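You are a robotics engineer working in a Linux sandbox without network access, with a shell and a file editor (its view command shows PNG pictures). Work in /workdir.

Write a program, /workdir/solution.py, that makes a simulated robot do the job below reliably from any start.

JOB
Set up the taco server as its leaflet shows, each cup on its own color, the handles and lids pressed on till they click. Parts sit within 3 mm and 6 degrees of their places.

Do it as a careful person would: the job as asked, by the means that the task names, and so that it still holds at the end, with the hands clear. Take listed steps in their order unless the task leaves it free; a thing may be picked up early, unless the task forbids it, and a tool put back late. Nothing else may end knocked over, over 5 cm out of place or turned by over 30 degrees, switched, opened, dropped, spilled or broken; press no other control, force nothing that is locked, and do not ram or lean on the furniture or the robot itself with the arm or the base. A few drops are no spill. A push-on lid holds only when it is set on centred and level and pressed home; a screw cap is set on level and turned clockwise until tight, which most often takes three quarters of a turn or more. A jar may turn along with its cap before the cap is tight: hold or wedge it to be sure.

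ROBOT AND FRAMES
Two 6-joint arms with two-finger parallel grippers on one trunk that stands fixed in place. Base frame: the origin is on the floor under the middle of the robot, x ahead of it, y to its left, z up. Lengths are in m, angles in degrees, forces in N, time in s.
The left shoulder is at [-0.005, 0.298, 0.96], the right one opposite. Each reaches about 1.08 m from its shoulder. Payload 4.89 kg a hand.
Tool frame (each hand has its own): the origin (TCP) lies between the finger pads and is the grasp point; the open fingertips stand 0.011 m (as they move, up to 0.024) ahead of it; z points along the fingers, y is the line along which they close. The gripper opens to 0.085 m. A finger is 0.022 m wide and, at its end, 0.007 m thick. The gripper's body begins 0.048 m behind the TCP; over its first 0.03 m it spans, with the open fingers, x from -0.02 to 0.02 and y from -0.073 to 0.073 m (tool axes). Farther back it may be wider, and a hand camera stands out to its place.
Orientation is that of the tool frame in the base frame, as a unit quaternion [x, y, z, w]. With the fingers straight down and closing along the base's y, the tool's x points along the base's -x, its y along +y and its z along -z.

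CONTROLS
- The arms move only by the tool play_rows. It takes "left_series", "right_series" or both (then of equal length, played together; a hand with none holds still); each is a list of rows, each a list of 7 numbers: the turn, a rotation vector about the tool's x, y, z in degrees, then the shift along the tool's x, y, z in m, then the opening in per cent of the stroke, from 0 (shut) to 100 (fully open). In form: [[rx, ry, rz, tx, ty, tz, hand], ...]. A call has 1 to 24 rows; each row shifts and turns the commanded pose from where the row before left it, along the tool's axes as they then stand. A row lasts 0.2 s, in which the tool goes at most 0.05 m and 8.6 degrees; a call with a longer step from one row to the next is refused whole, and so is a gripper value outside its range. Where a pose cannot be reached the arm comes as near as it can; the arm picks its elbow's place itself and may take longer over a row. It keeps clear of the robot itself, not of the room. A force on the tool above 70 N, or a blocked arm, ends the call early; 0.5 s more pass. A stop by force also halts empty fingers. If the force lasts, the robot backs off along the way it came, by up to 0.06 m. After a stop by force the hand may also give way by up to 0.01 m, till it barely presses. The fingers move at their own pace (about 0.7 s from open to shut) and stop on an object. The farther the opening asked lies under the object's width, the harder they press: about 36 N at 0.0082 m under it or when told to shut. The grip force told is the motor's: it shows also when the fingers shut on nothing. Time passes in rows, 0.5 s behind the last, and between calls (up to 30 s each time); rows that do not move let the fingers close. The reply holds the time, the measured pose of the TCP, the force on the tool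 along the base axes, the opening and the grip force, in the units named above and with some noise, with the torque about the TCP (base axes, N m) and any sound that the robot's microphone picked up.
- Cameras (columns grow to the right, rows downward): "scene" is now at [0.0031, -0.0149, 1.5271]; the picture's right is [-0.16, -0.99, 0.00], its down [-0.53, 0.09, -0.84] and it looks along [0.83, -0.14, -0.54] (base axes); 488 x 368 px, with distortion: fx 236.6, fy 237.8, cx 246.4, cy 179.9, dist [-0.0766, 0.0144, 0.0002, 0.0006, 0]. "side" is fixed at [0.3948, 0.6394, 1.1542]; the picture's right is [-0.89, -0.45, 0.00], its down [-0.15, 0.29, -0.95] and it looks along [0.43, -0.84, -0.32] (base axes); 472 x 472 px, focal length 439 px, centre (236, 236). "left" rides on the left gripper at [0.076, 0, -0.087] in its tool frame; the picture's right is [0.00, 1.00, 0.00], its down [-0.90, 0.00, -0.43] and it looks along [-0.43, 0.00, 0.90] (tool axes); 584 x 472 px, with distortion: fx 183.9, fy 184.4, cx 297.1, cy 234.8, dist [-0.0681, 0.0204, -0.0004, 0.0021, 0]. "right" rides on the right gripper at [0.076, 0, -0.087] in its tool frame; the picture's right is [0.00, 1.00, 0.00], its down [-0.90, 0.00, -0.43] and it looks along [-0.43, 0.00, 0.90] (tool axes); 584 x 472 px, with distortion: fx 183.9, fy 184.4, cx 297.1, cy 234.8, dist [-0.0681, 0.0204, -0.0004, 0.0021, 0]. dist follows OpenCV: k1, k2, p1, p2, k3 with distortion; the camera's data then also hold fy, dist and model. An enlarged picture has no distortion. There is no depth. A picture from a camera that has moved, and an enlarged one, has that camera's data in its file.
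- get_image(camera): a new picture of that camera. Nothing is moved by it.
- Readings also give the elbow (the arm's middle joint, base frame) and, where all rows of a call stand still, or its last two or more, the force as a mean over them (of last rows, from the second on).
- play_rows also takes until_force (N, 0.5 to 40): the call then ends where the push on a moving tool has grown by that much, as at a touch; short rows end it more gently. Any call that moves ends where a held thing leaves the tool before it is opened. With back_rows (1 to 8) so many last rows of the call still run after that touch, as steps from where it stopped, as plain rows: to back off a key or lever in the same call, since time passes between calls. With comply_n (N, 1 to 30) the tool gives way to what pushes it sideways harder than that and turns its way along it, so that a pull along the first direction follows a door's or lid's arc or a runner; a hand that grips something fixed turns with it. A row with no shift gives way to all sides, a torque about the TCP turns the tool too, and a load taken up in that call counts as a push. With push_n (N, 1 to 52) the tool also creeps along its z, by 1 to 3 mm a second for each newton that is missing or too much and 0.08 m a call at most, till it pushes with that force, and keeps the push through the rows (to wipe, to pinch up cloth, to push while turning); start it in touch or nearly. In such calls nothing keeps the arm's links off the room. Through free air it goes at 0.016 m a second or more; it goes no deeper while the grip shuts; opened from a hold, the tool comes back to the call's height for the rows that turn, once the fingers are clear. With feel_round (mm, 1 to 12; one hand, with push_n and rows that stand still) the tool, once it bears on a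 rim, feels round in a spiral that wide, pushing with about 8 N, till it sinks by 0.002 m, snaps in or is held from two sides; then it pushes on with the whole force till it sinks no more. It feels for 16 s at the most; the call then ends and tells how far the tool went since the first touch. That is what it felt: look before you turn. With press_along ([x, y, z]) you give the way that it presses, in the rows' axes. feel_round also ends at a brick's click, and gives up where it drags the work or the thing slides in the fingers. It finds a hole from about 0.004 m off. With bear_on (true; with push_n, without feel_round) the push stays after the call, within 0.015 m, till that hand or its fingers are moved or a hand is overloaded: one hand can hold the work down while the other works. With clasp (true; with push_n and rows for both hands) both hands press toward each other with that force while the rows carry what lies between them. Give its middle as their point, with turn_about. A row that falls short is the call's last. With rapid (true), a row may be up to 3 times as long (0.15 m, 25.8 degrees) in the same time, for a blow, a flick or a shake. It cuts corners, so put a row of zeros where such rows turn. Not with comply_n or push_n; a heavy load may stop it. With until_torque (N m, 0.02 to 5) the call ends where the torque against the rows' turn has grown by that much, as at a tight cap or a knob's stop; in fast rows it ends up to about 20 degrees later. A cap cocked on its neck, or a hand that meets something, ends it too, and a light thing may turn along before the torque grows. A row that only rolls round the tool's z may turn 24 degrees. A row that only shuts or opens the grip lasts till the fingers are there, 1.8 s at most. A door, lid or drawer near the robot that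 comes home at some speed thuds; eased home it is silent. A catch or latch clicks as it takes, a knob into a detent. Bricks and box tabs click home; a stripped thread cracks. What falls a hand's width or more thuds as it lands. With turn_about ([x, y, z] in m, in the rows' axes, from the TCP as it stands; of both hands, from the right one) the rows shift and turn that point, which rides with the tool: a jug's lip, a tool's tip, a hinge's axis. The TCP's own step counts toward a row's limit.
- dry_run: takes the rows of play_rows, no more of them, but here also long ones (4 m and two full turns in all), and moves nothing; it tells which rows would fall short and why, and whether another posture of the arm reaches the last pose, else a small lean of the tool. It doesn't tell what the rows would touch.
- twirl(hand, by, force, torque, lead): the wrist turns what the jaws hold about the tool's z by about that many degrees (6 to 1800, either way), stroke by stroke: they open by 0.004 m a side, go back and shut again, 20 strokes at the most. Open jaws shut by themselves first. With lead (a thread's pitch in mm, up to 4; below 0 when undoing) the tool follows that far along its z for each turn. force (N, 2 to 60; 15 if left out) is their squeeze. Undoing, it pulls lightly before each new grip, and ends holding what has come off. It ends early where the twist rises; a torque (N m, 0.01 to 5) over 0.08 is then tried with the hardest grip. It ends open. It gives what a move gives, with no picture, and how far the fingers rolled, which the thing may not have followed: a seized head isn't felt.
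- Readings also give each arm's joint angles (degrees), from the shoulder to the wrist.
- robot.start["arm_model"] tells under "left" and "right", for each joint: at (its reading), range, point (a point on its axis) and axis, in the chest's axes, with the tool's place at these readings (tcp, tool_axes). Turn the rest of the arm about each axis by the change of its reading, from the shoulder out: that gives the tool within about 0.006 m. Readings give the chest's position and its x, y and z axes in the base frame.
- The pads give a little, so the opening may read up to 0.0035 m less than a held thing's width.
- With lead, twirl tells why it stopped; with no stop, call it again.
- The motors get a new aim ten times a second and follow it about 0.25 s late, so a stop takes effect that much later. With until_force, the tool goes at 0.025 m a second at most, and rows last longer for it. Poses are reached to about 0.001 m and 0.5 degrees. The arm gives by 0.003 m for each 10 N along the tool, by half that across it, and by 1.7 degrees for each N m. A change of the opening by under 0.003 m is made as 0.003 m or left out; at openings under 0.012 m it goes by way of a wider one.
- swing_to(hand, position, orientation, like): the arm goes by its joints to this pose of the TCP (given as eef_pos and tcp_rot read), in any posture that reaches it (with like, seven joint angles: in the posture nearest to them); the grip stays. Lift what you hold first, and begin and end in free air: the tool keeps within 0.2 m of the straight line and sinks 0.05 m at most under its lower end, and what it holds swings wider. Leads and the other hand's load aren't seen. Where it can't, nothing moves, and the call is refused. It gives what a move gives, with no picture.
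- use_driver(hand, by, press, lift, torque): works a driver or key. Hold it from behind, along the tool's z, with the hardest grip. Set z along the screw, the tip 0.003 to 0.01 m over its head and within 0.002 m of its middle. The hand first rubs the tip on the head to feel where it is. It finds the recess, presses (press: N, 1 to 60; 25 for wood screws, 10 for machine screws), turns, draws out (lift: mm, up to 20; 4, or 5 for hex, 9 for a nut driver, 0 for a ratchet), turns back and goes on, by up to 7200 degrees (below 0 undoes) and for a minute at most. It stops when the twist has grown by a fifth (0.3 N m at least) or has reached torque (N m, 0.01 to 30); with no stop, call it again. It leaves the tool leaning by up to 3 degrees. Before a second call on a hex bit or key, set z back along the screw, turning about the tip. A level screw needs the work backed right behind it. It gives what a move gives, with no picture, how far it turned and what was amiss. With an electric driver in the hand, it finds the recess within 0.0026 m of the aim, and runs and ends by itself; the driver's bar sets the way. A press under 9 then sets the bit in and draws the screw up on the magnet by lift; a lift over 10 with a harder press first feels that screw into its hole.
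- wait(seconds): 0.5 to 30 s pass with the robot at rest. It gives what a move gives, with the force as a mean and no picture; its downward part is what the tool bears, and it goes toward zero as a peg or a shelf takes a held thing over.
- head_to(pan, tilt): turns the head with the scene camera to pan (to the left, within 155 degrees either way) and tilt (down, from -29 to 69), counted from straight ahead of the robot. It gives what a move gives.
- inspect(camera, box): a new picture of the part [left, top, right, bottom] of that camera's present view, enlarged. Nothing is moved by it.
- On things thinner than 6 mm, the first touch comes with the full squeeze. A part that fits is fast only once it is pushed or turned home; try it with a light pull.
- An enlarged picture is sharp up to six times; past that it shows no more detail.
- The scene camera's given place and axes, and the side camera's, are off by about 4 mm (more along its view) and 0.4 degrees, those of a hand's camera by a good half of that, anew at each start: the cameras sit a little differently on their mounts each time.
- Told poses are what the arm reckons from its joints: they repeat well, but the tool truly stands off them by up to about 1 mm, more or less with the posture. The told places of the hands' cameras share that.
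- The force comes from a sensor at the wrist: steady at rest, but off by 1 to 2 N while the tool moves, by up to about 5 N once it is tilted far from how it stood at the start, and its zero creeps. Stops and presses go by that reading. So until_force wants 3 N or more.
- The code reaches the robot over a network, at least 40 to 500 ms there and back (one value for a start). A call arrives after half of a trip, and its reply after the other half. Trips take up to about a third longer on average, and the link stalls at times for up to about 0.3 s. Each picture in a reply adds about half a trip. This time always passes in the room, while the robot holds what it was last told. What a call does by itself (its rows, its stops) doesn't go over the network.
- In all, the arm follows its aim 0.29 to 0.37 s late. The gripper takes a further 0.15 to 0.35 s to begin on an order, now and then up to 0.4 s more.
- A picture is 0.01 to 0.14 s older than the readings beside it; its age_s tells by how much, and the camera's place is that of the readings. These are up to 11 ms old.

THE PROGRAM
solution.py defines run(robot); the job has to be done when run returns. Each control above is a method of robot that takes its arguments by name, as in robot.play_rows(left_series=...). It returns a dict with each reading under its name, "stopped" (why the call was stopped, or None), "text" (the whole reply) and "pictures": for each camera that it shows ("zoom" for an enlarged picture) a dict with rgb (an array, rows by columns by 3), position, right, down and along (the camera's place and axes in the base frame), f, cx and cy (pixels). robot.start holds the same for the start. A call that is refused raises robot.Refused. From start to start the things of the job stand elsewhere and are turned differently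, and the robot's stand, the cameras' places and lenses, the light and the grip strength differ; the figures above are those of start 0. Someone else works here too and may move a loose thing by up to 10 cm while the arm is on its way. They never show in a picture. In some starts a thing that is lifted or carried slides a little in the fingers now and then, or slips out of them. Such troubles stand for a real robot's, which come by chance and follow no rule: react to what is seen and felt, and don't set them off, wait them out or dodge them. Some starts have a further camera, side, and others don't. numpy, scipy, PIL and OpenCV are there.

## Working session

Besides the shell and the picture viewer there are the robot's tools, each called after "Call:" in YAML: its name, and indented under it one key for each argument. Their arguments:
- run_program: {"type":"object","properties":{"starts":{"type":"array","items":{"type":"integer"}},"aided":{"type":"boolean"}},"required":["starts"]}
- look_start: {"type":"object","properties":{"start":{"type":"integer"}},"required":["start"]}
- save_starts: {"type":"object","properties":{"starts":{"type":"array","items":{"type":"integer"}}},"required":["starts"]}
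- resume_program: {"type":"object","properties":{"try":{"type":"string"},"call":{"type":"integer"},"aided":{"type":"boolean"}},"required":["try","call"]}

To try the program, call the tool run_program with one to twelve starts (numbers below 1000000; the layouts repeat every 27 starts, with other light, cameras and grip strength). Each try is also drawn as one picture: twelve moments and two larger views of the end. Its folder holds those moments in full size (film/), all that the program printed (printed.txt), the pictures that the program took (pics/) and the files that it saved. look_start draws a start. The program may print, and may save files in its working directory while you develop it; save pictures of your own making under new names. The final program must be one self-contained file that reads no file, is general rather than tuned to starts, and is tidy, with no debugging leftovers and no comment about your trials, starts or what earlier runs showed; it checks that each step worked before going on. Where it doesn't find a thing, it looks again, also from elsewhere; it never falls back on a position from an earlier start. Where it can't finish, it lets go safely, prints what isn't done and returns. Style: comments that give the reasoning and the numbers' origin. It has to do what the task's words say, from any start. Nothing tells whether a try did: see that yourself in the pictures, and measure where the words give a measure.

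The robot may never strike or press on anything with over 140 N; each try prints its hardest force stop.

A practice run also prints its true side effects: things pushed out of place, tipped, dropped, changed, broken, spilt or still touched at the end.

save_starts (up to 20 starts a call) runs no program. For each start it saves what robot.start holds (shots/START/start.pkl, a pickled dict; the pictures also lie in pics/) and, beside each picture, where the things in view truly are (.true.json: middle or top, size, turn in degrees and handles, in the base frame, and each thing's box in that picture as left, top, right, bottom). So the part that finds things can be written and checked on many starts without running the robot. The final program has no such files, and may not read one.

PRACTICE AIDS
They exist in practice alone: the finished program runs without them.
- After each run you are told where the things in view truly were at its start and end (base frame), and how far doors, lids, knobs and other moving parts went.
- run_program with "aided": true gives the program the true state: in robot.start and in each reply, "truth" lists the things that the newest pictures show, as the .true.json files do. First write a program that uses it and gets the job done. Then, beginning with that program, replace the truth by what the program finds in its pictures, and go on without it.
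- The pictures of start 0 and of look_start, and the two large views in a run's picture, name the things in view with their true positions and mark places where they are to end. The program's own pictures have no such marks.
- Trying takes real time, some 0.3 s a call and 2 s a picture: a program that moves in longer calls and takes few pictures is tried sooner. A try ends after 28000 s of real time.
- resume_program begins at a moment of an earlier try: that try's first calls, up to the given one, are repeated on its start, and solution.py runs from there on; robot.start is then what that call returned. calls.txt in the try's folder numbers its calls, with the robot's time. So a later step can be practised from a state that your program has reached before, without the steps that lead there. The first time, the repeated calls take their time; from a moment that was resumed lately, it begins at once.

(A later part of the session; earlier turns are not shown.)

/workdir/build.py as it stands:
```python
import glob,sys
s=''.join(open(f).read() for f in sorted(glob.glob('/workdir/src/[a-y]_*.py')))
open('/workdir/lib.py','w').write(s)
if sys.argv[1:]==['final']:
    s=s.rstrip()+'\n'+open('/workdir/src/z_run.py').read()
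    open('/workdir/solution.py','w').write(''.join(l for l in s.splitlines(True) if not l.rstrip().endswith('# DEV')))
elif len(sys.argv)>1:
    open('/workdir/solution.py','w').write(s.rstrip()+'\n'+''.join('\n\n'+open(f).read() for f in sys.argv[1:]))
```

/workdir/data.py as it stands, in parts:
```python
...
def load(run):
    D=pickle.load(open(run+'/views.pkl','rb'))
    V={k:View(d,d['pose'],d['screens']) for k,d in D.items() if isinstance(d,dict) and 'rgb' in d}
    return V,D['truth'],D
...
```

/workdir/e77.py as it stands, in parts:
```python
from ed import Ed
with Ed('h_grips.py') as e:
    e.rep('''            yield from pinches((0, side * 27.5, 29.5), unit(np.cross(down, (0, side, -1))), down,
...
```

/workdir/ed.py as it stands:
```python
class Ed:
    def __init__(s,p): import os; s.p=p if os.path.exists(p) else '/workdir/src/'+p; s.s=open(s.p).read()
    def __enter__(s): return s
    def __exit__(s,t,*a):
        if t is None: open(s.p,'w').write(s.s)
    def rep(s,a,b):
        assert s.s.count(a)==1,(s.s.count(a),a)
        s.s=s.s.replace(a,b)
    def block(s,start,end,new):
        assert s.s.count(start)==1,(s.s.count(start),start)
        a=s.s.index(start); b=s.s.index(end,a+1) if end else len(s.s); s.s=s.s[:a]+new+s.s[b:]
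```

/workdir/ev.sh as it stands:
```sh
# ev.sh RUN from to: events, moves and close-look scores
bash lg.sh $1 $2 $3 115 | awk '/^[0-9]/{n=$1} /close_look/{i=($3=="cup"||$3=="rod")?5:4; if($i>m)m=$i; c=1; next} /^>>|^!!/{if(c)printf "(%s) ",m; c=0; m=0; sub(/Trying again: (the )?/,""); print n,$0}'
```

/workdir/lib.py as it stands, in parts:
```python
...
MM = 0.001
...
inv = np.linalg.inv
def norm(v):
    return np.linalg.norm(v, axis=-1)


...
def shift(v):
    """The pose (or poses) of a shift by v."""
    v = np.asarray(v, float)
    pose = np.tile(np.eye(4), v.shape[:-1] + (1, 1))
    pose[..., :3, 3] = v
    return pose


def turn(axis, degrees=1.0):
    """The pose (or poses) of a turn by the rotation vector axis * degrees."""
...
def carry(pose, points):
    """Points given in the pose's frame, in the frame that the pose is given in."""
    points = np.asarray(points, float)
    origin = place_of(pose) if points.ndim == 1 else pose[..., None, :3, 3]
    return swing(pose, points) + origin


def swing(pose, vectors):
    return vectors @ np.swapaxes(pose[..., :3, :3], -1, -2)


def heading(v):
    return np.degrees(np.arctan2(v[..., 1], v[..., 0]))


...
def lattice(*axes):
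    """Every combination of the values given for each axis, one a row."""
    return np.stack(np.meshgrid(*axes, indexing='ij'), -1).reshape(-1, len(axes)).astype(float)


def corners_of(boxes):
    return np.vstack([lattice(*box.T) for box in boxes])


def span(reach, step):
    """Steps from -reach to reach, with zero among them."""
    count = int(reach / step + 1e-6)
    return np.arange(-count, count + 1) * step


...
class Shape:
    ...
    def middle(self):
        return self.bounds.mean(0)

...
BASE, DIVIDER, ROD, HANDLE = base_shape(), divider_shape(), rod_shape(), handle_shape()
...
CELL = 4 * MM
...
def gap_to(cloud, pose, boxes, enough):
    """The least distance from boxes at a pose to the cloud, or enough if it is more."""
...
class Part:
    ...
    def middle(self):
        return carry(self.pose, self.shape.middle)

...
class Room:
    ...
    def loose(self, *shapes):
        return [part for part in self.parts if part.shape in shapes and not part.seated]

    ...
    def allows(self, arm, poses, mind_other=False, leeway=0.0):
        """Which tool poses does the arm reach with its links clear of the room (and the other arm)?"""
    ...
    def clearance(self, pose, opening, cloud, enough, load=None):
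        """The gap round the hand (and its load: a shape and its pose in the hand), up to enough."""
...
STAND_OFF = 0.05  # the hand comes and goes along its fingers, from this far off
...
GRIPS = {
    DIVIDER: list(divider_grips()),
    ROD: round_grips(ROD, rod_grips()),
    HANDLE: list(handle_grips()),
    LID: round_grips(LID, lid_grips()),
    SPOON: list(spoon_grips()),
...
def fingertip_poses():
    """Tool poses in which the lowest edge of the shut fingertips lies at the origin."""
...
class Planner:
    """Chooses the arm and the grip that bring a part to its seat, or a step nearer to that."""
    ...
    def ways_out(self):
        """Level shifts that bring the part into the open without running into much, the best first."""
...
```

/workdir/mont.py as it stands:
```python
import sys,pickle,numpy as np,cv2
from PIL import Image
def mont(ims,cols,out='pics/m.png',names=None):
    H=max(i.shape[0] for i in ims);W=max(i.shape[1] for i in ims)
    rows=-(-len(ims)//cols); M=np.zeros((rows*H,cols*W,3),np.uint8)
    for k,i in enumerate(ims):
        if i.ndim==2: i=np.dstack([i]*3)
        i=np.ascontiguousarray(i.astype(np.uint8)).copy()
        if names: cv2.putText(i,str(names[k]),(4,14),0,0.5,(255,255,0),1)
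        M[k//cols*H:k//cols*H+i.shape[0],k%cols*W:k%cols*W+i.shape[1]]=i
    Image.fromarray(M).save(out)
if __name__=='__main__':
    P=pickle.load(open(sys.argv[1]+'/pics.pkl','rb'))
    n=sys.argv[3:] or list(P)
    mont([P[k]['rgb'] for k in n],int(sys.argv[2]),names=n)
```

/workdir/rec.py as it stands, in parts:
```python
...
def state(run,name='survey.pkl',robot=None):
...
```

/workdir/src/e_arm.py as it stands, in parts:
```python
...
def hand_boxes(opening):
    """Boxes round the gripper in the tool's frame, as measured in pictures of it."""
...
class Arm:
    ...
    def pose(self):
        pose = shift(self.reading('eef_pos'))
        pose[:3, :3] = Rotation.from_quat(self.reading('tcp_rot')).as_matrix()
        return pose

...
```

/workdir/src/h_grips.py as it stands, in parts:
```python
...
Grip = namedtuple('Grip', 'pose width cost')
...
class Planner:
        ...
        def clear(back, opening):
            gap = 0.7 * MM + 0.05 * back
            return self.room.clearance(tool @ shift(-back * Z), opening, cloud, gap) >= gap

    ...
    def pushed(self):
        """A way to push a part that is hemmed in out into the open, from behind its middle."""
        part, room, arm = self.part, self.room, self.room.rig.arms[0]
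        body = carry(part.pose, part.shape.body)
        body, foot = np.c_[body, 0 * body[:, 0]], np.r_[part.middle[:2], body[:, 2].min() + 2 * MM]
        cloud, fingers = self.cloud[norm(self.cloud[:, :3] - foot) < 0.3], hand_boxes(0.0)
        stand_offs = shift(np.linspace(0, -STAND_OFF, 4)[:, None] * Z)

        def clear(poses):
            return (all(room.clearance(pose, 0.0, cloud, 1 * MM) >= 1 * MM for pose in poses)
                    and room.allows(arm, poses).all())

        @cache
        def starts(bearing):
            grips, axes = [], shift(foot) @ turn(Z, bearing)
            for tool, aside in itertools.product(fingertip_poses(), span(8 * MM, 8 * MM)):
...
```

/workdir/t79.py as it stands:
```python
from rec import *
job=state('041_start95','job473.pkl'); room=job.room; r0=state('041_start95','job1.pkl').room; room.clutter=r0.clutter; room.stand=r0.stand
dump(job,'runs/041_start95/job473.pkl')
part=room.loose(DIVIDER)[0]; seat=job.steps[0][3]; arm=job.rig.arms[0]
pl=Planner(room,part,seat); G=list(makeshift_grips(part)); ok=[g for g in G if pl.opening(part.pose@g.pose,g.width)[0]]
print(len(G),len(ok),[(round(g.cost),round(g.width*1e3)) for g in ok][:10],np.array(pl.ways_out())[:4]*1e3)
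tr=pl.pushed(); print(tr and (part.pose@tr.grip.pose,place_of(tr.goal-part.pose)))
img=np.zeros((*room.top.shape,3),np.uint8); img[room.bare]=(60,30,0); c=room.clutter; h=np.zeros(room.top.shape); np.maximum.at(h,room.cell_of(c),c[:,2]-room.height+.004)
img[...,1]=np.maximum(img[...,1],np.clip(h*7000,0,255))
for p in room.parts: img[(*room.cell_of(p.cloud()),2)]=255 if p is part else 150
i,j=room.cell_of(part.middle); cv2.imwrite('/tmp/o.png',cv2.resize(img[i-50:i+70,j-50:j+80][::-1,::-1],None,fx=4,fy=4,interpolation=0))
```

```bash
cd /workdir && cat > t80.py <<'E'
from rec import *
job=state('041_start95','job473.pkl'); room=job.room
part=room.loose(DIVIDER)[0]; seat=job.steps[0][3]; arm=job.rig.arms[0]
pl=Planner(room,part,seat)
print(part.pose.round(3), part.middle)
body = carry(part.pose, part.shape.body)
print(body.min(0),body.max(0))
body, foot = np.c_[body, 0 * body[:, 0]], np.r_[part.middle[:2], body[:, 2].min() + 2 * MM]
cloud, fingers = pl.cloud[norm(pl.cloud[:, :3] - foot) < 0.3], hand_boxes(0.0)
stand_offs = shift(np.linspace(0, -STAND_OFF, 4)[:, None] * Z)
for way in pl.ways_out()[:4]:
    print('way',way*1e3)
    for dz in (0,4,8,12):
      axes=shift(foot+dz*MM*Z) @ turn(Z, heading(way)); res=[]
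      for tool, aside in itertools.product(fingertip_poses(), span(8 * MM, 8 * MM)):
        tool = axes @ shift(aside * Y) @ tool
        n=0
        while gap_to(body, tool, fingers, 1 * MM) < 1 * MM:
            tool = shift(swing(axes, -3 * MM * X)) @ tool; n+=1
        c=min(room.clearance(p,0.,cloud,.005) for p in tool@stand_offs)
        sweep = shift(np.linspace(way, 0.15 * way, 6)) @ tool
        c2=min(room.clearance(p,0.,cloud,.005) for p in sweep)
        res.append((round(min(c,c2)*1e3,1),round(c*1e3,1),round(c2*1e3,1),n,aside,bool(room.allows(arm,tool@stand_offs).all())))
      print(dz,sorted(res)[::-1][:3])
E
python3 t80.py; cat src/e_arm.py
```

```text
[[-0.01  1.    0.03  0.74]
 [ 0.37  0.04 -0.93 -0.12]
 [-0.93  0.   -0.37  0.76]
 [ 0.    0.    0.    1.  ]] [ 0.74 -0.14  0.75]
[ 0.66 -0.16  0.74] [ 0.81 -0.11  0.76]
way [-59.96  -2.11   0.  ]
0 [(np.float64(-4.2), np.float64(3.0), np.float64(-4.2), 31, np.float64(0.008), True), (np.float64(-4.2), np.float64(3.0), np.float64(-4.2), 31, np.float64(0.008), True), (np.float64(-4.3), np.float64(-4.3), np.float64(-4.3), 29, np.float64(0.008), True)]
4 [(np.float64(-2.2), np.float64(-2.2), np.float64(-1.9), 29, np.float64(0.008), True), (np.float64(-2.2), np.float64(-2.2), np.float64(-1.9), 29, np.float64(0.008), True), (np.float64(-2.6), np.float64(-0.3), np.float64(-2.6), 32, np.float64(0.008), False)]
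8 [(np.float64(0.4), np.float64(0.4), np.float64(0.7), 29, np.float64(0.008), True), (np.float64(0.4), np.float64(0.4), np.float64(0.7), 29, np.float64(0.008), True), (np.float64(-0.1), np.float64(3.4), np.float64(-0.1), 31, np.float64(0.008), True)]
12 [(np.float64(4.2), np.float64(4.2), np.float64(4.4), 0, np.float64(0.008), True), (np.float64(4.2), np.float64(4.2), np.float64(4.4), 0, np.float64(0.008), True), (np.float64(3.7), np.float64(3.7), np.float64(3.9), 0, np.float64(0.008), True)]
way [-53.97  -1.9    0.  ]
0 [(np.float64(-4.0), np.float64(3.0), np.float64(-4.0), 34, np.float64(0.008), False), (np.float64(-4.0), np.float64(3.0), np.float64(-4.0), 34, np.float64(0.008), False), (np.float64(-4.0), np.float64(3.0), np.float64(-4.0), 31, np.float64(0.008), True)]
4 [(np.float64(-2.2), np.float64(-2.2), np.float64(-1.9), 29, np.float64(0.008), True), (np.float64(-2.2), np.float64(-2.2), np.float64(-1.9), 29, np.float64(0.008), True), (np.float64(-3.3), np.float64(2.2), np.float64(-3.3), 29, np.float64(0.008), True)]
8 [(np.float64(0.4), np.float64(0.4), np.float64(0.4), 29, np.float64(0.008), True), (np.float64(0.4), np.float64(0.4), np.float64(0.4), 29, np.float64(0.008), True), (np.float64(-0.1), np.float64(3.4), np.float64(-0.1), 31, np.float64(0.008), True)]
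12 [(np.float64(4.2), np.float64(4.2), np.float64(4.4), 0, np.float64(0.008), True), (np.float64(4.2), np.float64(4.2), np.float64(4.4), 0, np.float64(0.008), True), (np.float64(3.7), np.float64(3.7), np.float64(3.9), 0, np.float64(0.008), True)]
# --------------------------------------------------------------------------
# The robot
# --------------------------------------------------------------------------

USUAL_HEIGHT = 0.74  # of a table; it is measured later, with the base on it
STROKE = 85.3 * MM
PAD_HALF_WIDTH = 11 * MM
ROW_SHIFT, ROW_TURN, ROWS_A_CALL = 0.04, 8.0, 24  # a little under what play_rows allows


def tip_ahead(opening):
    """How far the fingertips stand ahead of the TCP: they swing on links 57 mm long."""
    return np.sqrt(0.057 ** 2 - (opening / 2 - 0.006) ** 2) - 0.0325


def hand_boxes(opening):
    """Boxes round the gripper in the tool's frame, as measured in pictures of it."""
    tip, half = tip_ahead(opening) / MM, opening / 2 / MM
    boxes = [((-19, -48 - 0.7 * half, tip - 75), (19, 48 + 0.7 * half, tip - 60)),  # links
             ((-20, -64 - 0.3 * half, -100), (20, 64 + 0.3 * half, tip - 75)),
             ((-38, -38, -220), (38, 38, -90)),    # body
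             ((-56, -17, -126), (-30, 17, -80)),   # the box on its back
             ((84, -17, -125), (100, 17, -82)),    # camera
             ((38, -17, -125), (84, 17, -91))]
    for side in (1, -1):
        for wide, inner, outer, back, front in ((11, 0, 6.5, 38, 0),      # pad
                                                (7.5, 6.5, 13.5, 45, 7),  # its carrier
                                                (14, 0, 32, 60, 42)):     # knuckle
            low, high = sorted((side * (half + inner), side * (half + outer)))
            boxes.append(((-wide, low, tip - back), (wide, high, tip - front)))
    return np.array(boxes) * MM


def between(start, end, step=ROW_SHIFT, long_way=False):
    """Poses from start (left out) to end, at most one row apart.

    The turn about the vertical is made on its own, so that what is held stays upright.
    """
    change = end[:3, :3] @ start[:3, :3].T
    yaw = np.degrees(np.arctan2(change[1, 0] - change[0, 1], change[0, 0] + change[1, 1]))
    rest = six_of(turn(Z, -yaw) @ end @ inv(start))[3:]
    yaw -= long_way * np.copysign(360, yaw)
    way = place_of(end) - place_of(start)
    count = int(max(norm(way) / step, np.hypot(yaw, norm(rest)) / ROW_TURN)) + 1
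    share = np.arange(1, count + 1) / count
    return moved_to(turn(Z, yaw * share) @ turn(rest, share) @ start,
                    place_of(start) + share[:, None] * way)


class Camera:
    """A camera's lens and place, so as to ask for the enlarged picture of some points."""

    SHARPEST = 6  # an enlarged picture gains no detail past this
    TABLE_TINT = np.float32([0.85, 1, 1.2])  # the table's blue, as cameras see it on average

    def __init__(self, rig, name, arm=None):
        self.rig, self.name, self.arm = rig, name, arm
        self.lens = rig.robot.start['pictures'][name]
        self.size = np.array(self.lens['rgb'].shape[1::-1])
        self.mount = inv(self.carrier) @ camera_pose(self.lens)
        self.error = np.eye(4)  # from its told pose to its true one
        self.trued = False
        self.cast = self.colour_cast()

    @property
    def carrier(self):
        return self.arm.pose if self.arm else np.eye(4)

    def pixels(self, points):
        lens = self.lens
        local = carry(inv(self.carrier @ self.mount @ self.error), points)
        flat = np.clip(local[:, :2] / np.maximum(local[:, 2:], 0.01), -2, 2)
        k1, k2 = lens.get('dist', (0, 0))[:2]
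        square = dot(flat, flat)[:, None]
        return (lens['cx'], lens['cy']) + lens['f'] * flat * (1 + square * (k1 + k2 * square))

    def colour_cast(self):
        """The camera's gain in each colour. The bluest third of what lies ahead of the robot is table."""
        pixels = self.pixels(lattice(np.arange(0.6, 1, 0.005), span(0.7, 0.005), [USUAL_HEIGHT]))
        columns, rows = pixels[((pixels > 0) & (pixels < self.size)).all(1)].astype(int).T
        rgb = cv2.blur(np.float32(self.lens['rgb']), (3, 3))[rows, columns] + 4
        rgb = rgb[np.argsort(rgb[:, 0] / rgb[:, 2])[len(rgb) // 10:len(rgb) // 3]]
        tint = np.median([self.TABLE_TINT, *(rgb / rgb[:, 1:2])], 0)
        return (tint / self.TABLE_TINT) ** 0.7  # the rest may be sheen or shade

    def view(self, points):
        pixels = self.pixels(points)
        low, high = np.clip([pixels.min(0), pixels.max(0)], 0, self.size)
        half = max(((high - low) / self.size).max(), 1 / self.SHARPEST) * self.size / 2
        middle = np.clip((low + high) / 2, half, self.size - half)
        box = [int(round(v)) for v in (*(middle - half), *(middle + half))]
        picture = self.rig.robot.inspect(camera=self.name, box=box)['pictures']['zoom']
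        return View(picture, camera_pose(picture) @ self.error, self.rig.screens(), self.cast)


class Arm:
    """One arm with its gripper and its camera."""

    LEAST_ELBOW = 9    # nearer to full stretch the arm follows its rows badly
    WRIST_RANGE = 173  # its stop is at 175
    WRIST_FOLD = 269   # the first wrist joint's stop is at 273
    LEAST_SKEW = 18    # the wrist locks where the tool comes parallel to the elbow's axis

    def __init__(self, rig, side):
        self.rig, self.side = rig, side
        model = rig.robot.start['arm_model'][side]
        joints = np.array(model['point']) + rig.readings['chest position']
        across, tool = unit(model['axis'][1]), unit(model['axis'][6])
        self.root = joints[0]
        self.upper = norm(np.cross(joints[3] - joints[1], across))
        self.fore = norm(np.cross(joints[4] - joints[3], across))
        # The upper arm, the forearm and the hand each swing in a plane of their own.
        self.planes = (joints[[1, 3, 5]] - self.root) @ across
        to_tcp = np.array(model['tcp']) - model['point'][5]
        self.wrist_link, self.hand_length = norm(np.cross(to_tcp, tool)), abs(to_tcp @ tool)
        self.aim, self.opening = self.pose, self.width  # as last asked for
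        self.camera = Camera(rig, side, self)
        # The part in the hand, its pose in the tool's frame, and its width between the pads.
        self.held = self.hold = self.held_width = None

    def reading(self, name):
        return self.rig.readings[f'{self.side}_{name}']

    @property
    def pose(self):
        pose = shift(self.reading('eef_pos'))
        pose[:3, :3] = Rotation.from_quat(self.reading('tcp_rot')).as_matrix()
        return pose

    @property
    def width(self):
        return self.reading('width')

    @property
    def is_holding(self):
        """Empty jaws press only when they are shut; at rest the force reads under 0.4 N."""
        return self.width > 2 * MM and self.reading('gripper_force') > 0.7

    def posture(self, poses):
        """The arm, elbow up, for tool poses: its links, its wrist's roll, and its strain.

        A link is a capsule: two ends and a radius. The strain grows toward the
        joints' limits and is infinite where the arm does not get there.
        """
        tcp, along = place_of(poses), poses[..., :3, 2]
        hand = tcp - self.hand_length * along
        away = hand - self.root
        distance = np.maximum(norm(away[..., :2]), 0.15)
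        bearing = np.radians(heading(away)) - np.arcsin(self.planes[2] / distance)
        out = np.stack([np.cos(bearing), np.sin(bearing), 0 * bearing], -1)
        across = np.cross(Z, out)
        link = unit(np.cross(along, across))
        middle = hand - self.wrist_link * link
        wrist = middle + (self.planes[1] - self.planes[2]) * across
        far, high = dot(wrist - self.root, out), (wrist - self.root)[..., 2]
        stretch = np.hypot(far, high)
        bend = (stretch ** 2 - self.upper ** 2 - self.fore ** 2) / (2 * self.upper * self.fore)
        rise = np.arctan2(high, far) + np.arccos(np.clip(
            (stretch ** 2 + self.upper ** 2 - self.fore ** 2) / (2 * stretch * self.upper), -1, 1))
        upper = self.upper * (np.cos(rise)[..., None] * out + np.sin(rise)[..., None] * Z)
        shoulder = self.root + self.planes[0] * across
        elbow = self.root + self.planes[1] * across + upper
        back = -poses[..., :3, 0]
        roll = np.degrees(np.arctan2(dot(np.cross(link, back), along), dot(link, back)))
        bend = np.degrees(np.arccos(np.clip(bend, -1, 1)))
        fold = 90 + bend + np.degrees(np.arctan2(link[..., 2], dot(link, out)) - rise)
        skew = 90 - np.abs(angle_between(along, across) - 90)
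        to_spare = np.min([bend - self.LEAST_ELBOW, self.WRIST_RANGE - np.abs(roll),
                           self.WRIST_FOLD - fold, skew - self.LEAST_SKEW], 0)
        # With the wrist folded, the gripper may come round to the forearm.
        palm, forearm = tcp - 0.1 * along - wrist, unit(elbow - wrist)
        apart = norm(palm - np.maximum(dot(palm, forearm), 0)[..., None] * forearm)
        reached = (to_spare > 0) & (far > 0.1) & (apart > 0.13)
        links = [(shoulder, shoulder + upper, 0.07), (shoulder + upper, elbow, 0.07),
                 (elbow, wrist, 0.05), (wrist + 0.02 * unit(wrist - middle), middle, 0.045),
                 (middle - 0.02 * link, hand, 0.045), (hand - 0.02 * along, tcp - 0.17 * along, 0.04)]
        return links, roll, np.where(reached, np.maximum(25 - to_spare, 0) ** 2 / 15, np.inf)

    def spheres(self, poses):
        """Centres and radii of spheres that cover the arm from its elbow on."""
        links = self.posture(poses)[0][1:]
        centres = [a + share * (b - a) for a, b, _ in links for share in (0, 0.25, 0.5, 0.75, 1)]
        return np.stack(centres, -2), np.repeat([link[2] for link in links], 5)

    def screens(self):
        """The arm as boxes that hide things from the cameras."""
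        screens = [(self.pose, hand_boxes(self.width))]
        for a, b, radius in self.posture(self.pose)[0]:
            box = np.outer((-0.72, 0.72), [radius] * 3) + [0 * Z, norm(b - a) * Z]
            screens.append((shift(a) @ turn_onto(Z + 1e-6 * X, b - a), [box]))
        return screens

    def rows(self, poses):
        """The rows that lead through the poses."""
        hand = float(np.clip(100 * self.opening / STROKE, 0, 100))
        steps = [six_of(inv(a) @ b).round(9).tolist() for a, b in zip([self.aim, *poses], poses)]
        return [[*step[3:], *step[:3], hand] for step in steps]

    def manages(self, path):
        """Does the robot agree that it can follow a path? Only a steeply tilted hand leaves doubt."""
        if path[:, 2, 2].max() < -0.5:
            return True
        rows = self.rows(path[::-(len(path) // ROWS_A_CALL + 1)][::-1])
        return 'would fall short' not in self.rig.robot.dry_run(**{f'{self.side}_series': rows})['text']

    def play(self, poses, **options):
        """Play a row for each pose. Gives the reason of a stop, if any."""
        rows = self.rows(poses)
        for first in range(0, len(rows), ROWS_A_CALL):
            series = {f'{self.side}_series': rows[first:first + ROWS_A_CALL]}
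            stopped = self.rig.note(self.rig.robot.play_rows(**series, **options))
            if stopped:
                return stopped
        return None

    def follow(self, poses, settle=1, **options):
        """Go through the poses, and stand still for some rows at the end."""
        path = [self.aim, *poses]
        stopped = self.play(path[1:] + path[-1:] * settle, **options)
        # Rows go on from the commanded pose, which the tool misses by half a millimetre at
        # random. Only a stop, giving way or falling short puts that pose where the tool is.
        miss = six_of(inv(path[-1]) @ self.pose)
        gave_way = stopped or 'push_n' in options or norm(miss[:3]) > 3 * MM
        self.aim = path[-1] @ motion(miss * (1 if gave_way else 0.25))
        return stopped

    def move(self, pose, step=0.02, **options):
        return self.follow(between(self.aim, pose, step), **options)

    def nudge(self, way, step=0.02, **options):
        return self.move(shift(way) @ self.aim, step, **options)

    def push(self, way, force, seconds=1.0, **options):
        """Creep along a direction till the tool pushes with that force."""
        along = [float(v) for v in swing(inv(self.pose), way)]
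        return self.follow([], int(seconds / 0.2), push_n=force, press_along=along, **options)

    def jaws(self, opening):
        self.opening = opening
        return self.play([self.aim])

    def pinch_lightly(self, width, doubt):
        """Close on a brittle thing a little farther each time, till it is held with about 2 N.

        That takes 0.3 to 0.8 mm of squeeze, and half a millimetre more may crack it.
        """
        opening, firm = width + doubt, 0
        # The first firm touch may only have turned the thing square.
        while firm < 2 and opening > width - 1.2 * MM - doubt:
            self.jaws(opening + 3.5 * MM)  # the jaws make no smaller steps
            self.jaws(opening)
            firm += self.reading('gripper_force') > 1.8
            opening -= 0.085 * MM if firm else 0.17 * MM


class Rig:
    """The robot with its newest readings."""

    def __init__(self, robot):
        self.robot = robot
        self.readings = dict(robot.start)
        self.clicked = False  # has a snap fit been heard since this was last reset?
        self.arms = [Arm(self, 'right'), Arm(self, 'left')]
        self.head = Camera(self, 'scene')

    def note(self, reply):
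        self.readings.update(reply)
        self.clicked |= 'snap' in str(reply.get('heard'))
        return reply.get('stopped')

    def screens(self):
        return [screen for arm in self.arms for screen in arm.screens()]

    def other(self, arm):
        return self.arms[arm is self.arms[0]]

    def face(self, point):
        """Turn the head to a point."""
        way = point - place_of(self.head.mount)
        tilt = np.clip(90 - angle_between(way, -Z), 0, 68)
        self.note(self.robot.head_to(pan=float(heading(way)), tilt=float(tilt)))
        self.head.mount = camera_pose(self.robot.get_image(camera='scene')['pictures']['scene'])
```

```bash
cd /workdir && cat > e83.py <<'E'
from ed import Ed
with Ed('h_grips.py') as e:
    e.rep('''            for tool, aside in itertools.product(fingertip_poses(), span(8 * MM, 8 * MM)):
                tool = axes @ shift(aside * Y) @ tool
                while gap_to(body, tool, fingers, 1 * MM) < 1 * MM:
                    tool = shift(swing(axes, -3 * MM * X)) @ tool
                if clear(tool @ stand_offs):
                    grips.append(Grip(inv(part.pose) @ tool, 0.0, 40 * (1 + tool[2, 2]) + abs(aside) / MM))
''','''            for tool, off in itertools.product(fingertip_poses(), lattice([0], span(16, 8), (0, 7))):
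                tool = axes @ shift(off * MM) @ tool
                if gap_to(body, tool, fingers, 0) > -1.5 * MM:
                    continue  # it would pass the part by
                while gap_to(body, tool, fingers, 1 * MM) < 1 * MM:
                    tool = shift(swing(axes, -3 * MM * X)) @ tool
                if clear(tool @ stand_offs):
                    grips.append(Grip(inv(part.pose) @ tool, 0.0, 40 * (1 + tool[2, 2]) + norm(off)))
''')
E
python3 e83.py && python3 build.py && time python3 t79.py
```

```text
3590 0 [] [[-59.96  -2.11   0.  ]
 [-53.97  -1.9    0.  ]]
None
real	1m44.257s
user	1m43.874s
sys	0m0.102s
```

```bash
cd /workdir && cat > t80.py <<'E'
from rec import *
import time
job=state('041_start95','job473.pkl'); room=job.room
part=room.loose(DIVIDER)[0]; seat=job.steps[0][3]; arm=job.rig.arms[0]
pl=Planner(room,part,seat)
np.set_printoptions(precision=3)
body = carry(part.pose, part.shape.body)
print(body.min(0),body.max(0), room.base.pose, carry(room.base.pose,corners_of([BASE.bounds])))
body, foot = np.c_[body, 0 * body[:, 0]], np.r_[part.middle[:2], body[:, 2].min() + 2 * MM]
cloud, fingers = pl.cloud[norm(pl.cloud[:, :3] - foot) < 0.3], hand_boxes(0.0)
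stand_offs = shift(np.linspace(0, -STAND_OFF, 4)[:, None] * Z)
for way in pl.ways_out()[:1]:
    print('way',way*1e3,foot)
    for off in lattice([0], span(16, 8), (0, 7)):
      axes=shift(foot) @ turn(Z, heading(way)); res=[]
      for tool in fingertip_poses():
        tool = axes @ shift(off*MM) @ tool
        n=0; g0=gap_to(body, tool, fingers, 0)
        while gap_to(body, tool, fingers, 1 * MM) < 1 * MM:
            tool = shift(swing(axes, -3 * MM * X)) @ tool; n+=1
        c=min(room.clearance(p,0.,cloud,.005) for p in tool@stand_offs)
        sweep = shift(np.linspace(way, 0.15 * way, 6)) @ tool
        c2=min(room.clearance(p,0.,cloud,.005) for p in sweep)
        res.append((float(round(min(c,c2)*1e3,1)),float(round(c*1e3,1)),float(round(c2*1e3,1)),n,float(round(g0*1e3,1)),bool(room.allows(arm,tool@stand_offs).all())))
      print(off,sorted(res)[::-1][:3])
c=cloud[(abs(cloud[:,0]-.76)<.01)&(abs(cloud[:,1]+.14)<.05)]
print(np.unique(c[:,1:].round(3),axis=0))
E
python3 t80.py
```

```text
[ 0.658 -0.164  0.739] [ 0.815 -0.109  0.764] [[ 0.036  0.999  0.     0.77 ]
 [-0.999  0.036  0.    -0.323]
 [ 0.    -0.     1.     0.76 ]
 [ 0.     0.     0.     1.   ]] [[ 0.664 -0.165  0.74 ]
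 [ 0.664 -0.165  0.76 ]
 [ 0.864 -0.158  0.74 ]
 [ 0.864 -0.158  0.76 ]
 [ 0.675 -0.489  0.74 ]
 [ 0.675 -0.489  0.76 ]
 [ 0.875 -0.482  0.74 ]
 [ 0.875 -0.482  0.76 ]]
way [-59.963  -2.106   0.   ] [ 0.736 -0.136  0.741]
[  0. -16.   0.] [(-6.6, -1.4, -6.6, 30, -3.4, True), (-6.6, -1.4, -6.6, 30, -3.4, False), (-6.8, 3.0, -6.8, 32, -3.5, True)]
[  0. -16.   7.] [(-4.2, 5.0, -4.2, 31, -2.9, True), (-4.4, 5.0, -4.4, 30, -3.1, True), (-4.4, 5.0, -4.4, 30, -3.1, False)]
[ 0. -8.  0.] [(-6.5, -1.4, -6.5, 31, -3.3, True), (-6.5, -1.4, -6.5, 31, -3.3, False), (-6.7, 3.0, -6.7, 32, -3.3, True)]
[ 0. -8.  7.] [(-4.2, 5.0, -4.2, 31, -2.6, True), (-4.4, 3.9, -4.4, 30, -3.2, True), (-4.4, 3.9, -4.4, 30, -3.2, False)]
[0. 0. 0.] [(-6.1, 3.0, -6.1, 33, -3.2, True), (-6.1, 3.0, -6.1, 33, -3.2, True), (-6.6, 3.0, -6.6, 31, -3.2, True)]
[0. 0. 7.] [(-4.3, 5.0, -4.3, 29, -2.1, True), (-4.3, -2.3, -4.3, 31, -2.7, True), (-4.3, -2.3, -4.3, 31, -2.7, False)]
[0. 8. 0.] [(-4.2, 3.0, -4.2, 31, -3.1, True), (-4.2, 3.0, -4.2, 31, -3.1, True), (-4.3, -4.3, -4.3, 29, -3.1, True)]
[0. 8. 7.] [(-0.2, -0.2, 0.0, 29, -1.7, True), (-0.2, -0.2, 0.0, 29, -1.7, True), (-1.0, 4.1, -1.0, 29, -2.1, True)]
[ 0. 16.  0.] [(-3.0, -3.0, -3.0, 31, -2.1, True), (-3.0, -3.0, -3.0, 31, -2.1, True), (-3.0, -3.0, -3.0, 30, -3.1, True)]
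[ 0. 16.  7.] [(-0.5, 5.0, -0.5, 29, -0.8, True), (-0.5, 5.0, -0.5, 29, -0.8, True), (-0.6, -0.6, -0.6, 28, -0.7, True)]
[[-0.184  0.76   0.   ]
 [-0.177  0.76   0.   ]
 [-0.176  0.76   0.   ]
 [-0.169  0.76   0.   ]
 [-0.162  0.74   0.   ]
 [-0.162  0.747  0.   ]
 [-0.162  0.753  0.   ]
 [-0.162  0.76   0.   ]
 [-0.161  0.74   0.   ]
 [-0.161  0.747  0.   ]
 [-0.161  0.753  0.   ]
 [-0.161  0.76   0.   ]
 [-0.136  0.742  0.004]
 [-0.136  0.75   0.004]
 [-0.132  0.742  0.004]
 [-0.132  0.75   0.004]
 [-0.128  0.75   0.004]
 [-0.124  0.75   0.004]
 [-0.12   0.75   0.004]
 [-0.116  0.75   0.004]
 [-0.112  0.75   0.004]
 [-0.108  0.75   0.004]
 [-0.104  0.75   0.004]
 [-0.1    0.75   0.004]
 [-0.096  0.75   0.004]
 [-0.092  0.75   0.004]]
```

```bash
cd /workdir && cat > e84.py <<'E'
from ed import Ed
with Ed('h_grips.py') as e:
    e.rep('''        cloud, fingers = self.cloud[norm(self.cloud[:, :3] - foot) < 0.3], hand_boxes(0.0)
''','''        cloud, fingers = self.cloud[norm(self.cloud[:, :3] - foot) < 0.3], hand_boxes(0.0)
        cloud[cloud[:, 3] == CELL, 3] = 0  # the push stops at a light touch, so holders need no margin
''')
E
python3 e84.py && python3 build.py && sed -i 's/^pl=Planner(room,part,seat); G=.*/pl=Planner(room,part,seat); G=ok=[]/' t79.py && time python3 t79.py; cat res.sh dev_job.py dev_inject.py dev_log.py
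```

```text
0 0 [] [[-59.96  -2.11   0.  ]
 [-53.97  -1.9    0.  ]]
(array([[-0.85, -0.5 ,  0.18,  0.83],
       [-0.53,  0.8 , -0.29, -0.14],
       [-0.  , -0.34, -0.94,  0.77],
       [ 0.  ,  0.  ,  0.  ,  1.  ]]), array([-0.06, -0.  ,  0.  ]))
# res.sh RUN N [inject]
sed "s#^RESUME=None#RESUME=('/workdir/runs/$1/job$2.pkl',$2)#" dev_job.py > dev_res.py; python3 build.py dev_log.py $3 dev_res.py
import traceback
RESUME=None
def run(robot):
    robot=Counted(robot); record(robot)
    import builtins,re
    def pr(*a,**k):
        if 'file' in k: builtins.print(*a,**k)
        else:
            s=re.sub(r'Trying again: |the \w+ arm did not get there: |; the commanded pose is now the measured one|stopped in row \d+ \(\w+ hand\): |\bthe ','',' '.join(map(str,a)))
            builtins.print(robot.n,s,end=' | '); dump(job,'job%d.pkl'%robot.n); builtins.print('!!',*a,file=robot.log)
    globals()['print']=pr
    inst=Job.install
    def install(job,seat,*a):
        print('==',seat.shape.name,robot.n,file=robot.log); return inst(job,seat,*a)
    Job.install=install
    ch=Job.choose
    def choose(job,seat,parts):
        dump(job,'job%d.pkl'%robot.n); t=time.time(); part,tr=ch(job,seat,parts); room=job.room; g=tr.goal
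        where='push' if not tr.grip.width else 'seat' if room.is_on_base(place_of(g)) else 'edge' if carry(inv(room.front),carry(g,part.shape.middle))[0]<.01 else 'table'
        print('>> %s tilt %.0f at'%(part.shape.name,angle_between(part.pose[:3,2],Z)),part.middle,'%s(%s w%.0f t%.0f>%.0f c%.0f) %.0fs'%(where,tr.arm.side[0],tr.grip.width*1e3,angle_between((part.pose@tr.grip.pose)[:3,2],-Z),angle_between((g@tr.grip.pose)[:3,2],-Z),tr.cost,time.time()-t),file=robot.log)
        return part,tr
    Job.choose=choose
    if RESUME:
        job=undump(RESUME[0],robot); robot.n=RESUME[1]; ts=Survey.take_stock; Survey.begin=lambda s:0
        def skip(s): Survey.take_stock=ts
        Survey.take_stock=skip; job.due=[]; job.rig.note(robot.start)
        for p in job.room.parts: p.berths=getattr(p,"berths",[])
        for st in job.steps:
            for q in st: q.failed_grips=getattr(q,'failed_grips',[]); q.setbacks=min(q.setbacks,1)
    else: job=Job(robot)
    if 'inject' in globals(): inject(job,robot)
    try:
        for work in (job.assemble, job.withdraw):
            try: work()
            except Setback as setback: pr('Stopped:',setback)
        pr([seat.shape.name for step in job.steps for seat in step if not seat.done][:1] or 'ALL DONE')
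    except Exception: pr(traceback.format_exc()[-700:])
    finally: keep()
ODDS={'tie rod':.5,'':.3}; Job.PATIENCE=6; STEPS=7; CAP=1400
def inject(job,robot):
    rng=np.random.default_rng(int(job.rig.head.lens['f']*1000)); ins,trav=Handling.insert,Room.travel; armed=[]
    job.steps=job.steps[:STEPS]
    def insert(hand,seat,goal):
        if seat.setbacks==0 and rng.random()<ODDS.get(seat.shape.name,ODDS.get('',.4)): armed.append(1)
        return ins(hand,seat,goal)
    def travel(room,arm,goal):
        if not (armed and arm.held): return trav(room,arm,goal)
        armed.clear(); path=room.route(arm,goal)
        ok=[i for i,p in enumerate(path) if norm((place_of(p)-place_of(arm.aim))[:2])>.02 and not np.allclose(p,path[i-1])] or [0]
        k=int(rng.choice(ok)); P=[arm.aim,*path[:k+2]]; rows=[]
        if k>18: arm.follow(path[:k-18],0); P=P[k-18:]; k=18
        for i,(a,b) in enumerate(zip(P,P[1:])):
            s=six_of(inv(a)@b); rows.append([*map(float,s[3:]),*map(float,s[:3]),float(100*(arm.opening if i<k else min(arm.width+.008,STROKE))/STROKE)])
        job.rig.note(robot.play_rows(**{arm.side+'_series':rows})); arm.aim=P[-1]; arm.opening=arm.width
        arm.follow([],3); arm.opening=arm.width
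        raise Setback('DROP '+arm.held.shape.name)
    Handling.insert,Room.travel=insert,travel
# ---- development only: record views and fits, and save the state for resuming
import pickle, io, time, sys as _sys
SHAPES={s.name:s for s in [BASE,DIVIDER,ROD,HANDLE,LID,SPOON,SHELL,BOARD,LEAFLET,*CUPS.values()]}
CALLS=[]; CAP=1600
class KeyboardError(Exception): pass
class Counted:
    def __init__(s,robot,n=0): s._r=robot; s.n=n; s.start=robot.start; s.Refused=robot.Refused; s.log=globals()['LOG']=open('log.txt','w')
    def __getattr__(s,name):
        def call(**k):
            CALLS.append(1)
            if len(CALLS)>CAP: raise KeyboardError('cap')
            s.n+=1; r=getattr(s._r,name)(**k)
            if name=='play_rows':
                side='right' if 'right_series' in k else 'left'; rows=k[side+'_series']
                print(s.n,side[0],len(rows),'%.1f'%rows[-1][6],{a:b for a,b in k.items() if 'series' not in a} or '',r[side+'_eef_pos'],'F',r[side+'_wrist_force'],'w',r[side+'_width'],r[side+'_gripper_force'],r.get('heard') or '',r.get('stopped') or '',r.get(side+'_mean force') if 'push_n' in k else '',file=s.log,flush=True)
            if 'truth' in r and r['truth']: s.truth=r['truth']
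            return r
        return call
class _P(pickle.Pickler):
    def persistent_id(s,o):
        if isinstance(o,Shape): return ('shape',o.name)
        if isinstance(o,Counted): return ('robot',0)
        if isinstance(o,type) and globals().get(o.__name__) is o: return ('class',o.__name__)
def dump(obj,name):
    with open(name,'wb') as f: _P(f).dump(obj)
def undump(name,robot=None):
    u=pickle.Unpickler(open(name,'rb'))
    u.persistent_load=lambda p: SHAPES[p[1]] if p[0]=='shape' else robot if p[0]=='robot' else globals()[p[1]]
    return u.load()
VIEWS=[]; FITS=[]; LOG=io.StringIO()
def record(robot):
    view0,fit0=Camera.view,Fit.__init__
    def view(s,points):
        v=view0(s,points); v.n=robot.n; v.cam=s.name; v.tool=s.carrier; v.rgb8=v.rgb.astype(np.uint8)
        with open('views%03d.pkl'%(robot.n//100),'ab') as f: pickle.dump(dict(n=v.n,cam=v.cam,tool=v.tool,png=cv2.imencode('.png',v.rgb8)[1],f=v.f,cx=v.centre[0]+.5,cy=v.centre[1]+.5,pose=v.pose,screens=v.screens,cast=v.cast,truth=getattr(robot,'truth',None)),f)
        return v
    def fit(s,shape,pose,views,slack,axes=None,reach=3*MM,screens=(),expected=None):
        fit0(s,shape,pose,views,slack,axes,reach,screens,expected)
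        f=_sys._getframe(1)
        while f.f_code.co_name[0]=='<': f=f.f_back
        if f.f_code.co_name!='find':
            FITS.append(dict(n=robot.n,by=f.f_code.co_name+'<'+f.f_back.f_code.co_name,shape=shape.name,start=pose,pose=s.pose,score=s.score,views=[(v.n,v.pose) for v in views],slack=slack,axes=axes,reach=reach,screens=list(screens),expected=expected))
            print('   fit',shape.name,FITS[-1]['by'],'%.2f'%s.score,[len(h) for h in s.hits],(six_of(inv(pose if expected is None else expected)@s.pose)*[1e3,1e3,1e3,1,1,1]).round(1),file=robot.log,flush=True)
    Camera.view,Fit.__init__=view,fit
    np.set_printoptions(precision=3,suppress=True,linewidth=200)
def keep():
    pickle.dump(dict(views=VIEWS,fits=FITS),open('rec.pkl','wb'))
real	1m28.486s
user	1m28.656s
sys	0m0.100s
```

```bash
cd /workdir && python3 - <<'E'
from lib import *
for s in GRIPS: print(s.name,len(s.body),len(GRIPS[s]))
E
python3 -m cProfile -s cumtime t79.py | head -30
```

```text
divider 4392 234
tie rod 1654 300
handle 1698 544
lid 1160 850
spoon 1290 314
shell 2921 174
white cup 4253 750
red cup 4253 750
green cup 4253 750
0 0 [] [[-59.96  -2.11   0.  ]
 [-53.97  -1.9    0.  ]]
(array([[-0.85, -0.5 ,  0.18,  0.83],
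       [-0.53,  0.8 , -0.29, -0.14],
       [-0.  , -0.34, -0.94,  0.77],
       [ 0.  ,  0.  ,  0.  ,  1.  ]]), array([-0.06, -0.  ,  0.  ]))
         8726969 function calls (8708329 primitive calls) in 93.810 seconds

   Ordered by: cumulative time

   ncalls  tottime  percall  cumtime  percall filename:lineno(function)
    540/1    0.041    0.000   93.813   93.813 {built-in method builtins.exec}
        1    0.002    0.002   93.813   93.813 t79.py:1(<module>)
        1    0.003    0.003   92.928   92.928 <string>:2170(pushed)
        1    0.259    0.259   92.328   92.328 <string>:2183(starts)
    41196   27.801    0.001   88.295    0.002 <string>:1355(gap_to)
   349184   55.460    0.000   55.460    0.000 {method 'reduce' of 'numpy.ufunc' objects}
    82274    0.056    0.000   35.375    0.000 {method 'max' of 'numpy.ndarray' objects}
    82274    0.027    0.000   35.319    0.000 _methods.py:41(_amax)
    51432    0.101    0.000   15.988    0.000 <string>:50(norm)
    51432    1.961    0.000   15.880    0.000 _linalg.py:2623(norm)
     1429    0.008    0.000    6.002    0.004 <string>:2179(clear)
    42205    0.044    0.000    5.180    0.000 {built-in method builtins.all}
     4831    0.017    0.000    5.115    0.001 <string>:2180(<genexpr>)
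     3402    0.131    0.000    5.099    0.001 <string>:1533(clearance)
   123419    0.071    0.000    3.759    0.000 {method 'min' of 'numpy.ndarray' objects}
   123419    0.035    0.000    3.688    0.000 _methods.py:45(_amin)
     6804    0.008    0.000    2.734    0.000 <string>:1544(<genexpr>)
    48588    0.042    0.000    2.634    0.000 {method 'all' of 'numpy.ndarray' objects}
    48638    0.022    0.000    2.593    0.000 _methods.py:66(_all)
```

```bash
cd /workdir && cat > e85.py <<'E'
from ed import Ed
with Ed('h_grips.py') as e:
    e.rep('''                while gap_to(body, tool, fingers, 1 * MM) < 1 * MM:
                    tool = shift(swing(axes, -3 * MM * X)) @ tool
''','''                while any(gap_to(points, tool, fingers, 1 * MM) < 1 * MM for points in (body[::23], body)):
                    tool = shift(swing(axes, -3 * MM * X)) @ tool
''')
E
python3 e85.py && python3 build.py && time python3 t79.py; bash ev.sh 041_start91 0 1400 | cut -c1-170 | head -90
```

```text
0 0 [] [[-59.96  -2.11   0.  ]
 [-53.97  -1.9    0.  ]]
(array([[-0.85, -0.5 ,  0.18,  0.83],
       [-0.53,  0.8 , -0.29, -0.14],
       [-0.  , -0.34, -0.94,  0.77],
       [ 0.  ,  0.  ,  0.  ,  1.  ]]), array([-0.06, -0.  ,  0.  ]))
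45 >> divider tilt 0 at [.7 .037 .77 ] seat(r w6 t0>0 c0) 0s
47 >> divider tilt 0 at [.7 .037 .77 ] seat(r w6 t0>0 c0) 0s
56 !! DROP divider.
(.78) 78 >> divider tilt 90 at [ .734 -.365 .763] edge(r w52 t0>0 c143) 11s
(.82) 106 >> divider tilt 90 at [.592 .12 .743] seat(r w6 t90>15 c109) 0s
128 >> divider tilt 1 at [.704 .001 .77 ] seat(r w6 t1>0 c0) 0s
131 >> divider tilt 1 at [.704 .001 .77 ] seat(r w6 t1>0 c0) 0s
145 >> divider tilt 1 at [ .707 -.034 .77 ] seat(r w6 t1>0 c0) 0s
148 >> divider tilt 1 at [ .708 -.034 .77 ] seat(r w6 t1>0 c0) 0s
157 !! DROP divider.
(.78) 179 >> divider tilt 22 at [ .74 -.237 .783] seat(r w6 t23>7 c20) 0s
182 >> divider tilt 22 at [ .74 -.236 .783] seat(r w6 t23>7 c20) 0s
196 >> divider tilt 1 at [ .711 -.07 .77 ] seat(r w6 t1>0 c0) 0s
199 >> divider tilt 1 at [ .711 -.07 .77 ] seat(r w6 t1>0 c0) 0s
217 >> tie rod tilt 0 at [ .911 -.333 .766] seat(r w6 t36>36 c44) 0s
227 !! DROP tie rod.
(.72) 249 >> tie rod tilt 27 at [ .797 -.466 .757] seat(r w6 t41>36 c47) 0s
283 >> handle tilt 0 at [ .961 -.223 .772] seat(r w10 t8>8 c4) 0s
304 >> handle tilt 94 at [ .958 -.553 .747] table(r w74 t7>8 c3) 10s
314 >> handle tilt 95 at [ .64 -.72 .747] seat(r w74 t51>43 c80) 0s
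336 >> white cup tilt 0 at [ .715 -.746 .759] seat(r w54 t22>22 c16) 1s
351 >> red cup tilt 0 at [ .744 -.571 .759] seat(r w54 t0>0 c0) 2s
366 >> green cup tilt 0 at [ .635 -.582 .759] seat(r w54 t0>0 c1) 1s
384 >> lid tilt 0 at [ .963 -.732 .751] seat(r w18 t22>22 c16) 4s
405 >> lid tilt 0 at [ .802 -.723 .751] seat(r w18 t22>22 c16) 1s
412 !! jaws missed the lid.
(.82) 433 >> lid tilt 0 at [ .755 -.758 .751] seat(r w18 t22>22 c16) 2s
455 >> lid tilt 0 at [ .842 -.594 .751] seat(r w18 t0>0 c0) 1s
476 >> spoon tilt 0 at [ .946 -.397 .79 ] seat(r w4 t0>0 c6) 1s
486 !! DROP spoon.
(.93) 508 >> spoon tilt 112 at [ .621 -.458 .76 ] seat(r w8 t64>50 c122) 0s
525 >> spoon tilt 0 at [ .668 -.454 .791] seat(r w4 t0>0 c19) 0s
538 >> spoon tilt 0 at [ .943 -.431 .79 ] seat(r w4 t0>0 c5) 1s
549 !! DROP spoon.
(.80) 572 >> spoon tilt 0 at [ .668 -.454 .792] table(r w8 t40>50 c142) 122s
575 !! spoon needs another grip.
(.79) 595 >> spoon tilt 3 at [ .665 -.456 .792] seat(r w4 t3>0 c19) 1s
(.82) 631 >> spoon tilt 0 at [ .668 -.454 .791] table(r w8 t32>58 c145) 73s
(.84) 659 !! no spoon is in sight and in reach.
(.45) 742 >> spoon tilt 90 at [ .66 -.14 .744] seat(r w8 t50>40 c142) 63s
(.73) 792 >> spoon tilt 0 at [ .669 -.454 .791] seat(r w4 t0>0 c19) 0s
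(.81) 828 >> spoon tilt 0 at [ .667 -.454 .791] table(r w8 t40>50 c130) 49s
(.47) 892 >> spoon tilt 90 at [ .707 -.449 .764] push(r w0 t20>20 c10) 68s
(.84) 914 !! no spoon is in sight and in reach.
(.45) 997 >> spoon tilt 90 at [ .708 -.449 .764] push(r w0 t40>40 c17) 63s
(.50) 1019 >> spoon tilt 90 at [ .709 -.475 .764] table(r w8 t0>0 c183) 55s
(.92) 1048 >> spoon tilt 90 at [ .621 -.191 .744] table(r w8 t0>0 c129) 20s
(.93) 1077 >> spoon tilt 90 at [ .623 -.16 .745] seat(r w8 t40>50 c188) 0s
1093 >> spoon tilt 0 at [ .668 -.454 .791] seat(r w4 t8>7 c19) 0s
1106 >> spoon tilt 90 at [ .72 -.602 .744] seat(r w8 t58>32 c265) 1s
1122 >> spoon tilt 0 at [ .729 -.46 .791] seat(r w4 t0>0 c19) 0s
1136 >> spoon tilt 0 at [ .94 -.466 .79 ] seat(r w4 t0>0 c4) 0s
1155 >> shell tilt 1 at [ .896 -.004 .775] seat(r w34 t15>15 c16) 0s
1185 >> shell tilt 0 at [ .91 -.056 .775] seat(r w34 t8>7 c11) 0s
1217 >> shell tilt 0 at [ .923 -.109 .776] seat(r w34 t8>7 c47) 0s
1244 !! DROP shell.
(.76) 1266 >> shell tilt 0 at [ .746 -.25 .788] table(r w35 t20>20 c180) 20s
1296 !! jaws missed the shell.
(.75) 1357 >> shell tilt 0 at [ .747 -.25 .787] table(r w35 t20>20 c224) 20s
1387 !! jaws missed the shell.
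1399 !! ne 2708, in travel
real	0m18.210s
user	0m18.335s
sys	0m0.097s
```

```bash
cd /workdir && cat t78.py; python3 - <<'E'
import pickle,glob
last=None
for f in sorted(glob.glob('runs/041_start91/views*.pkl')):
    with open(f,'rb') as h:
        while 1:
            try: v=pickle.load(h)
            except EOFError: break
            if v['truth']:
                s=[(t['name'][:6],[round(x,3) for x in t['middle']]) for t in v['truth'] if t['name'].startswith(('sour','dip'))]
                if len(s)==4 and s!=last and v['n']>330: print(v['n'],s); last=s
E
```

```text
# t78.py RUN n name: truth of that thing in views after n; first 3 views side by side
from rec import *
rows=[]
for a in sys.argv[2:]:
    run,n=a.split(':'); V,F=rec(run); ks=[k for k in sorted(V) if k>int(n)][:6]; D=[dict.__getitem__(V,k) for k in ks]
    print(run,ks,[t for t in D[-1]['truth'] if sys.argv[1] in str(t)][:4].__repr__()[:700])
    rows.append(np.hstack([cv2.resize(cv2.imdecode(d['png'],1),(420,330)) for d in (D[0],D[2],D[5])]))
cv2.imwrite('/tmp/o.png',np.vstack(rows)[...,::-1])Traceback (most recent call last):
  File "<stdin>", line 9, in <module>
KeyError: 'middle'
```

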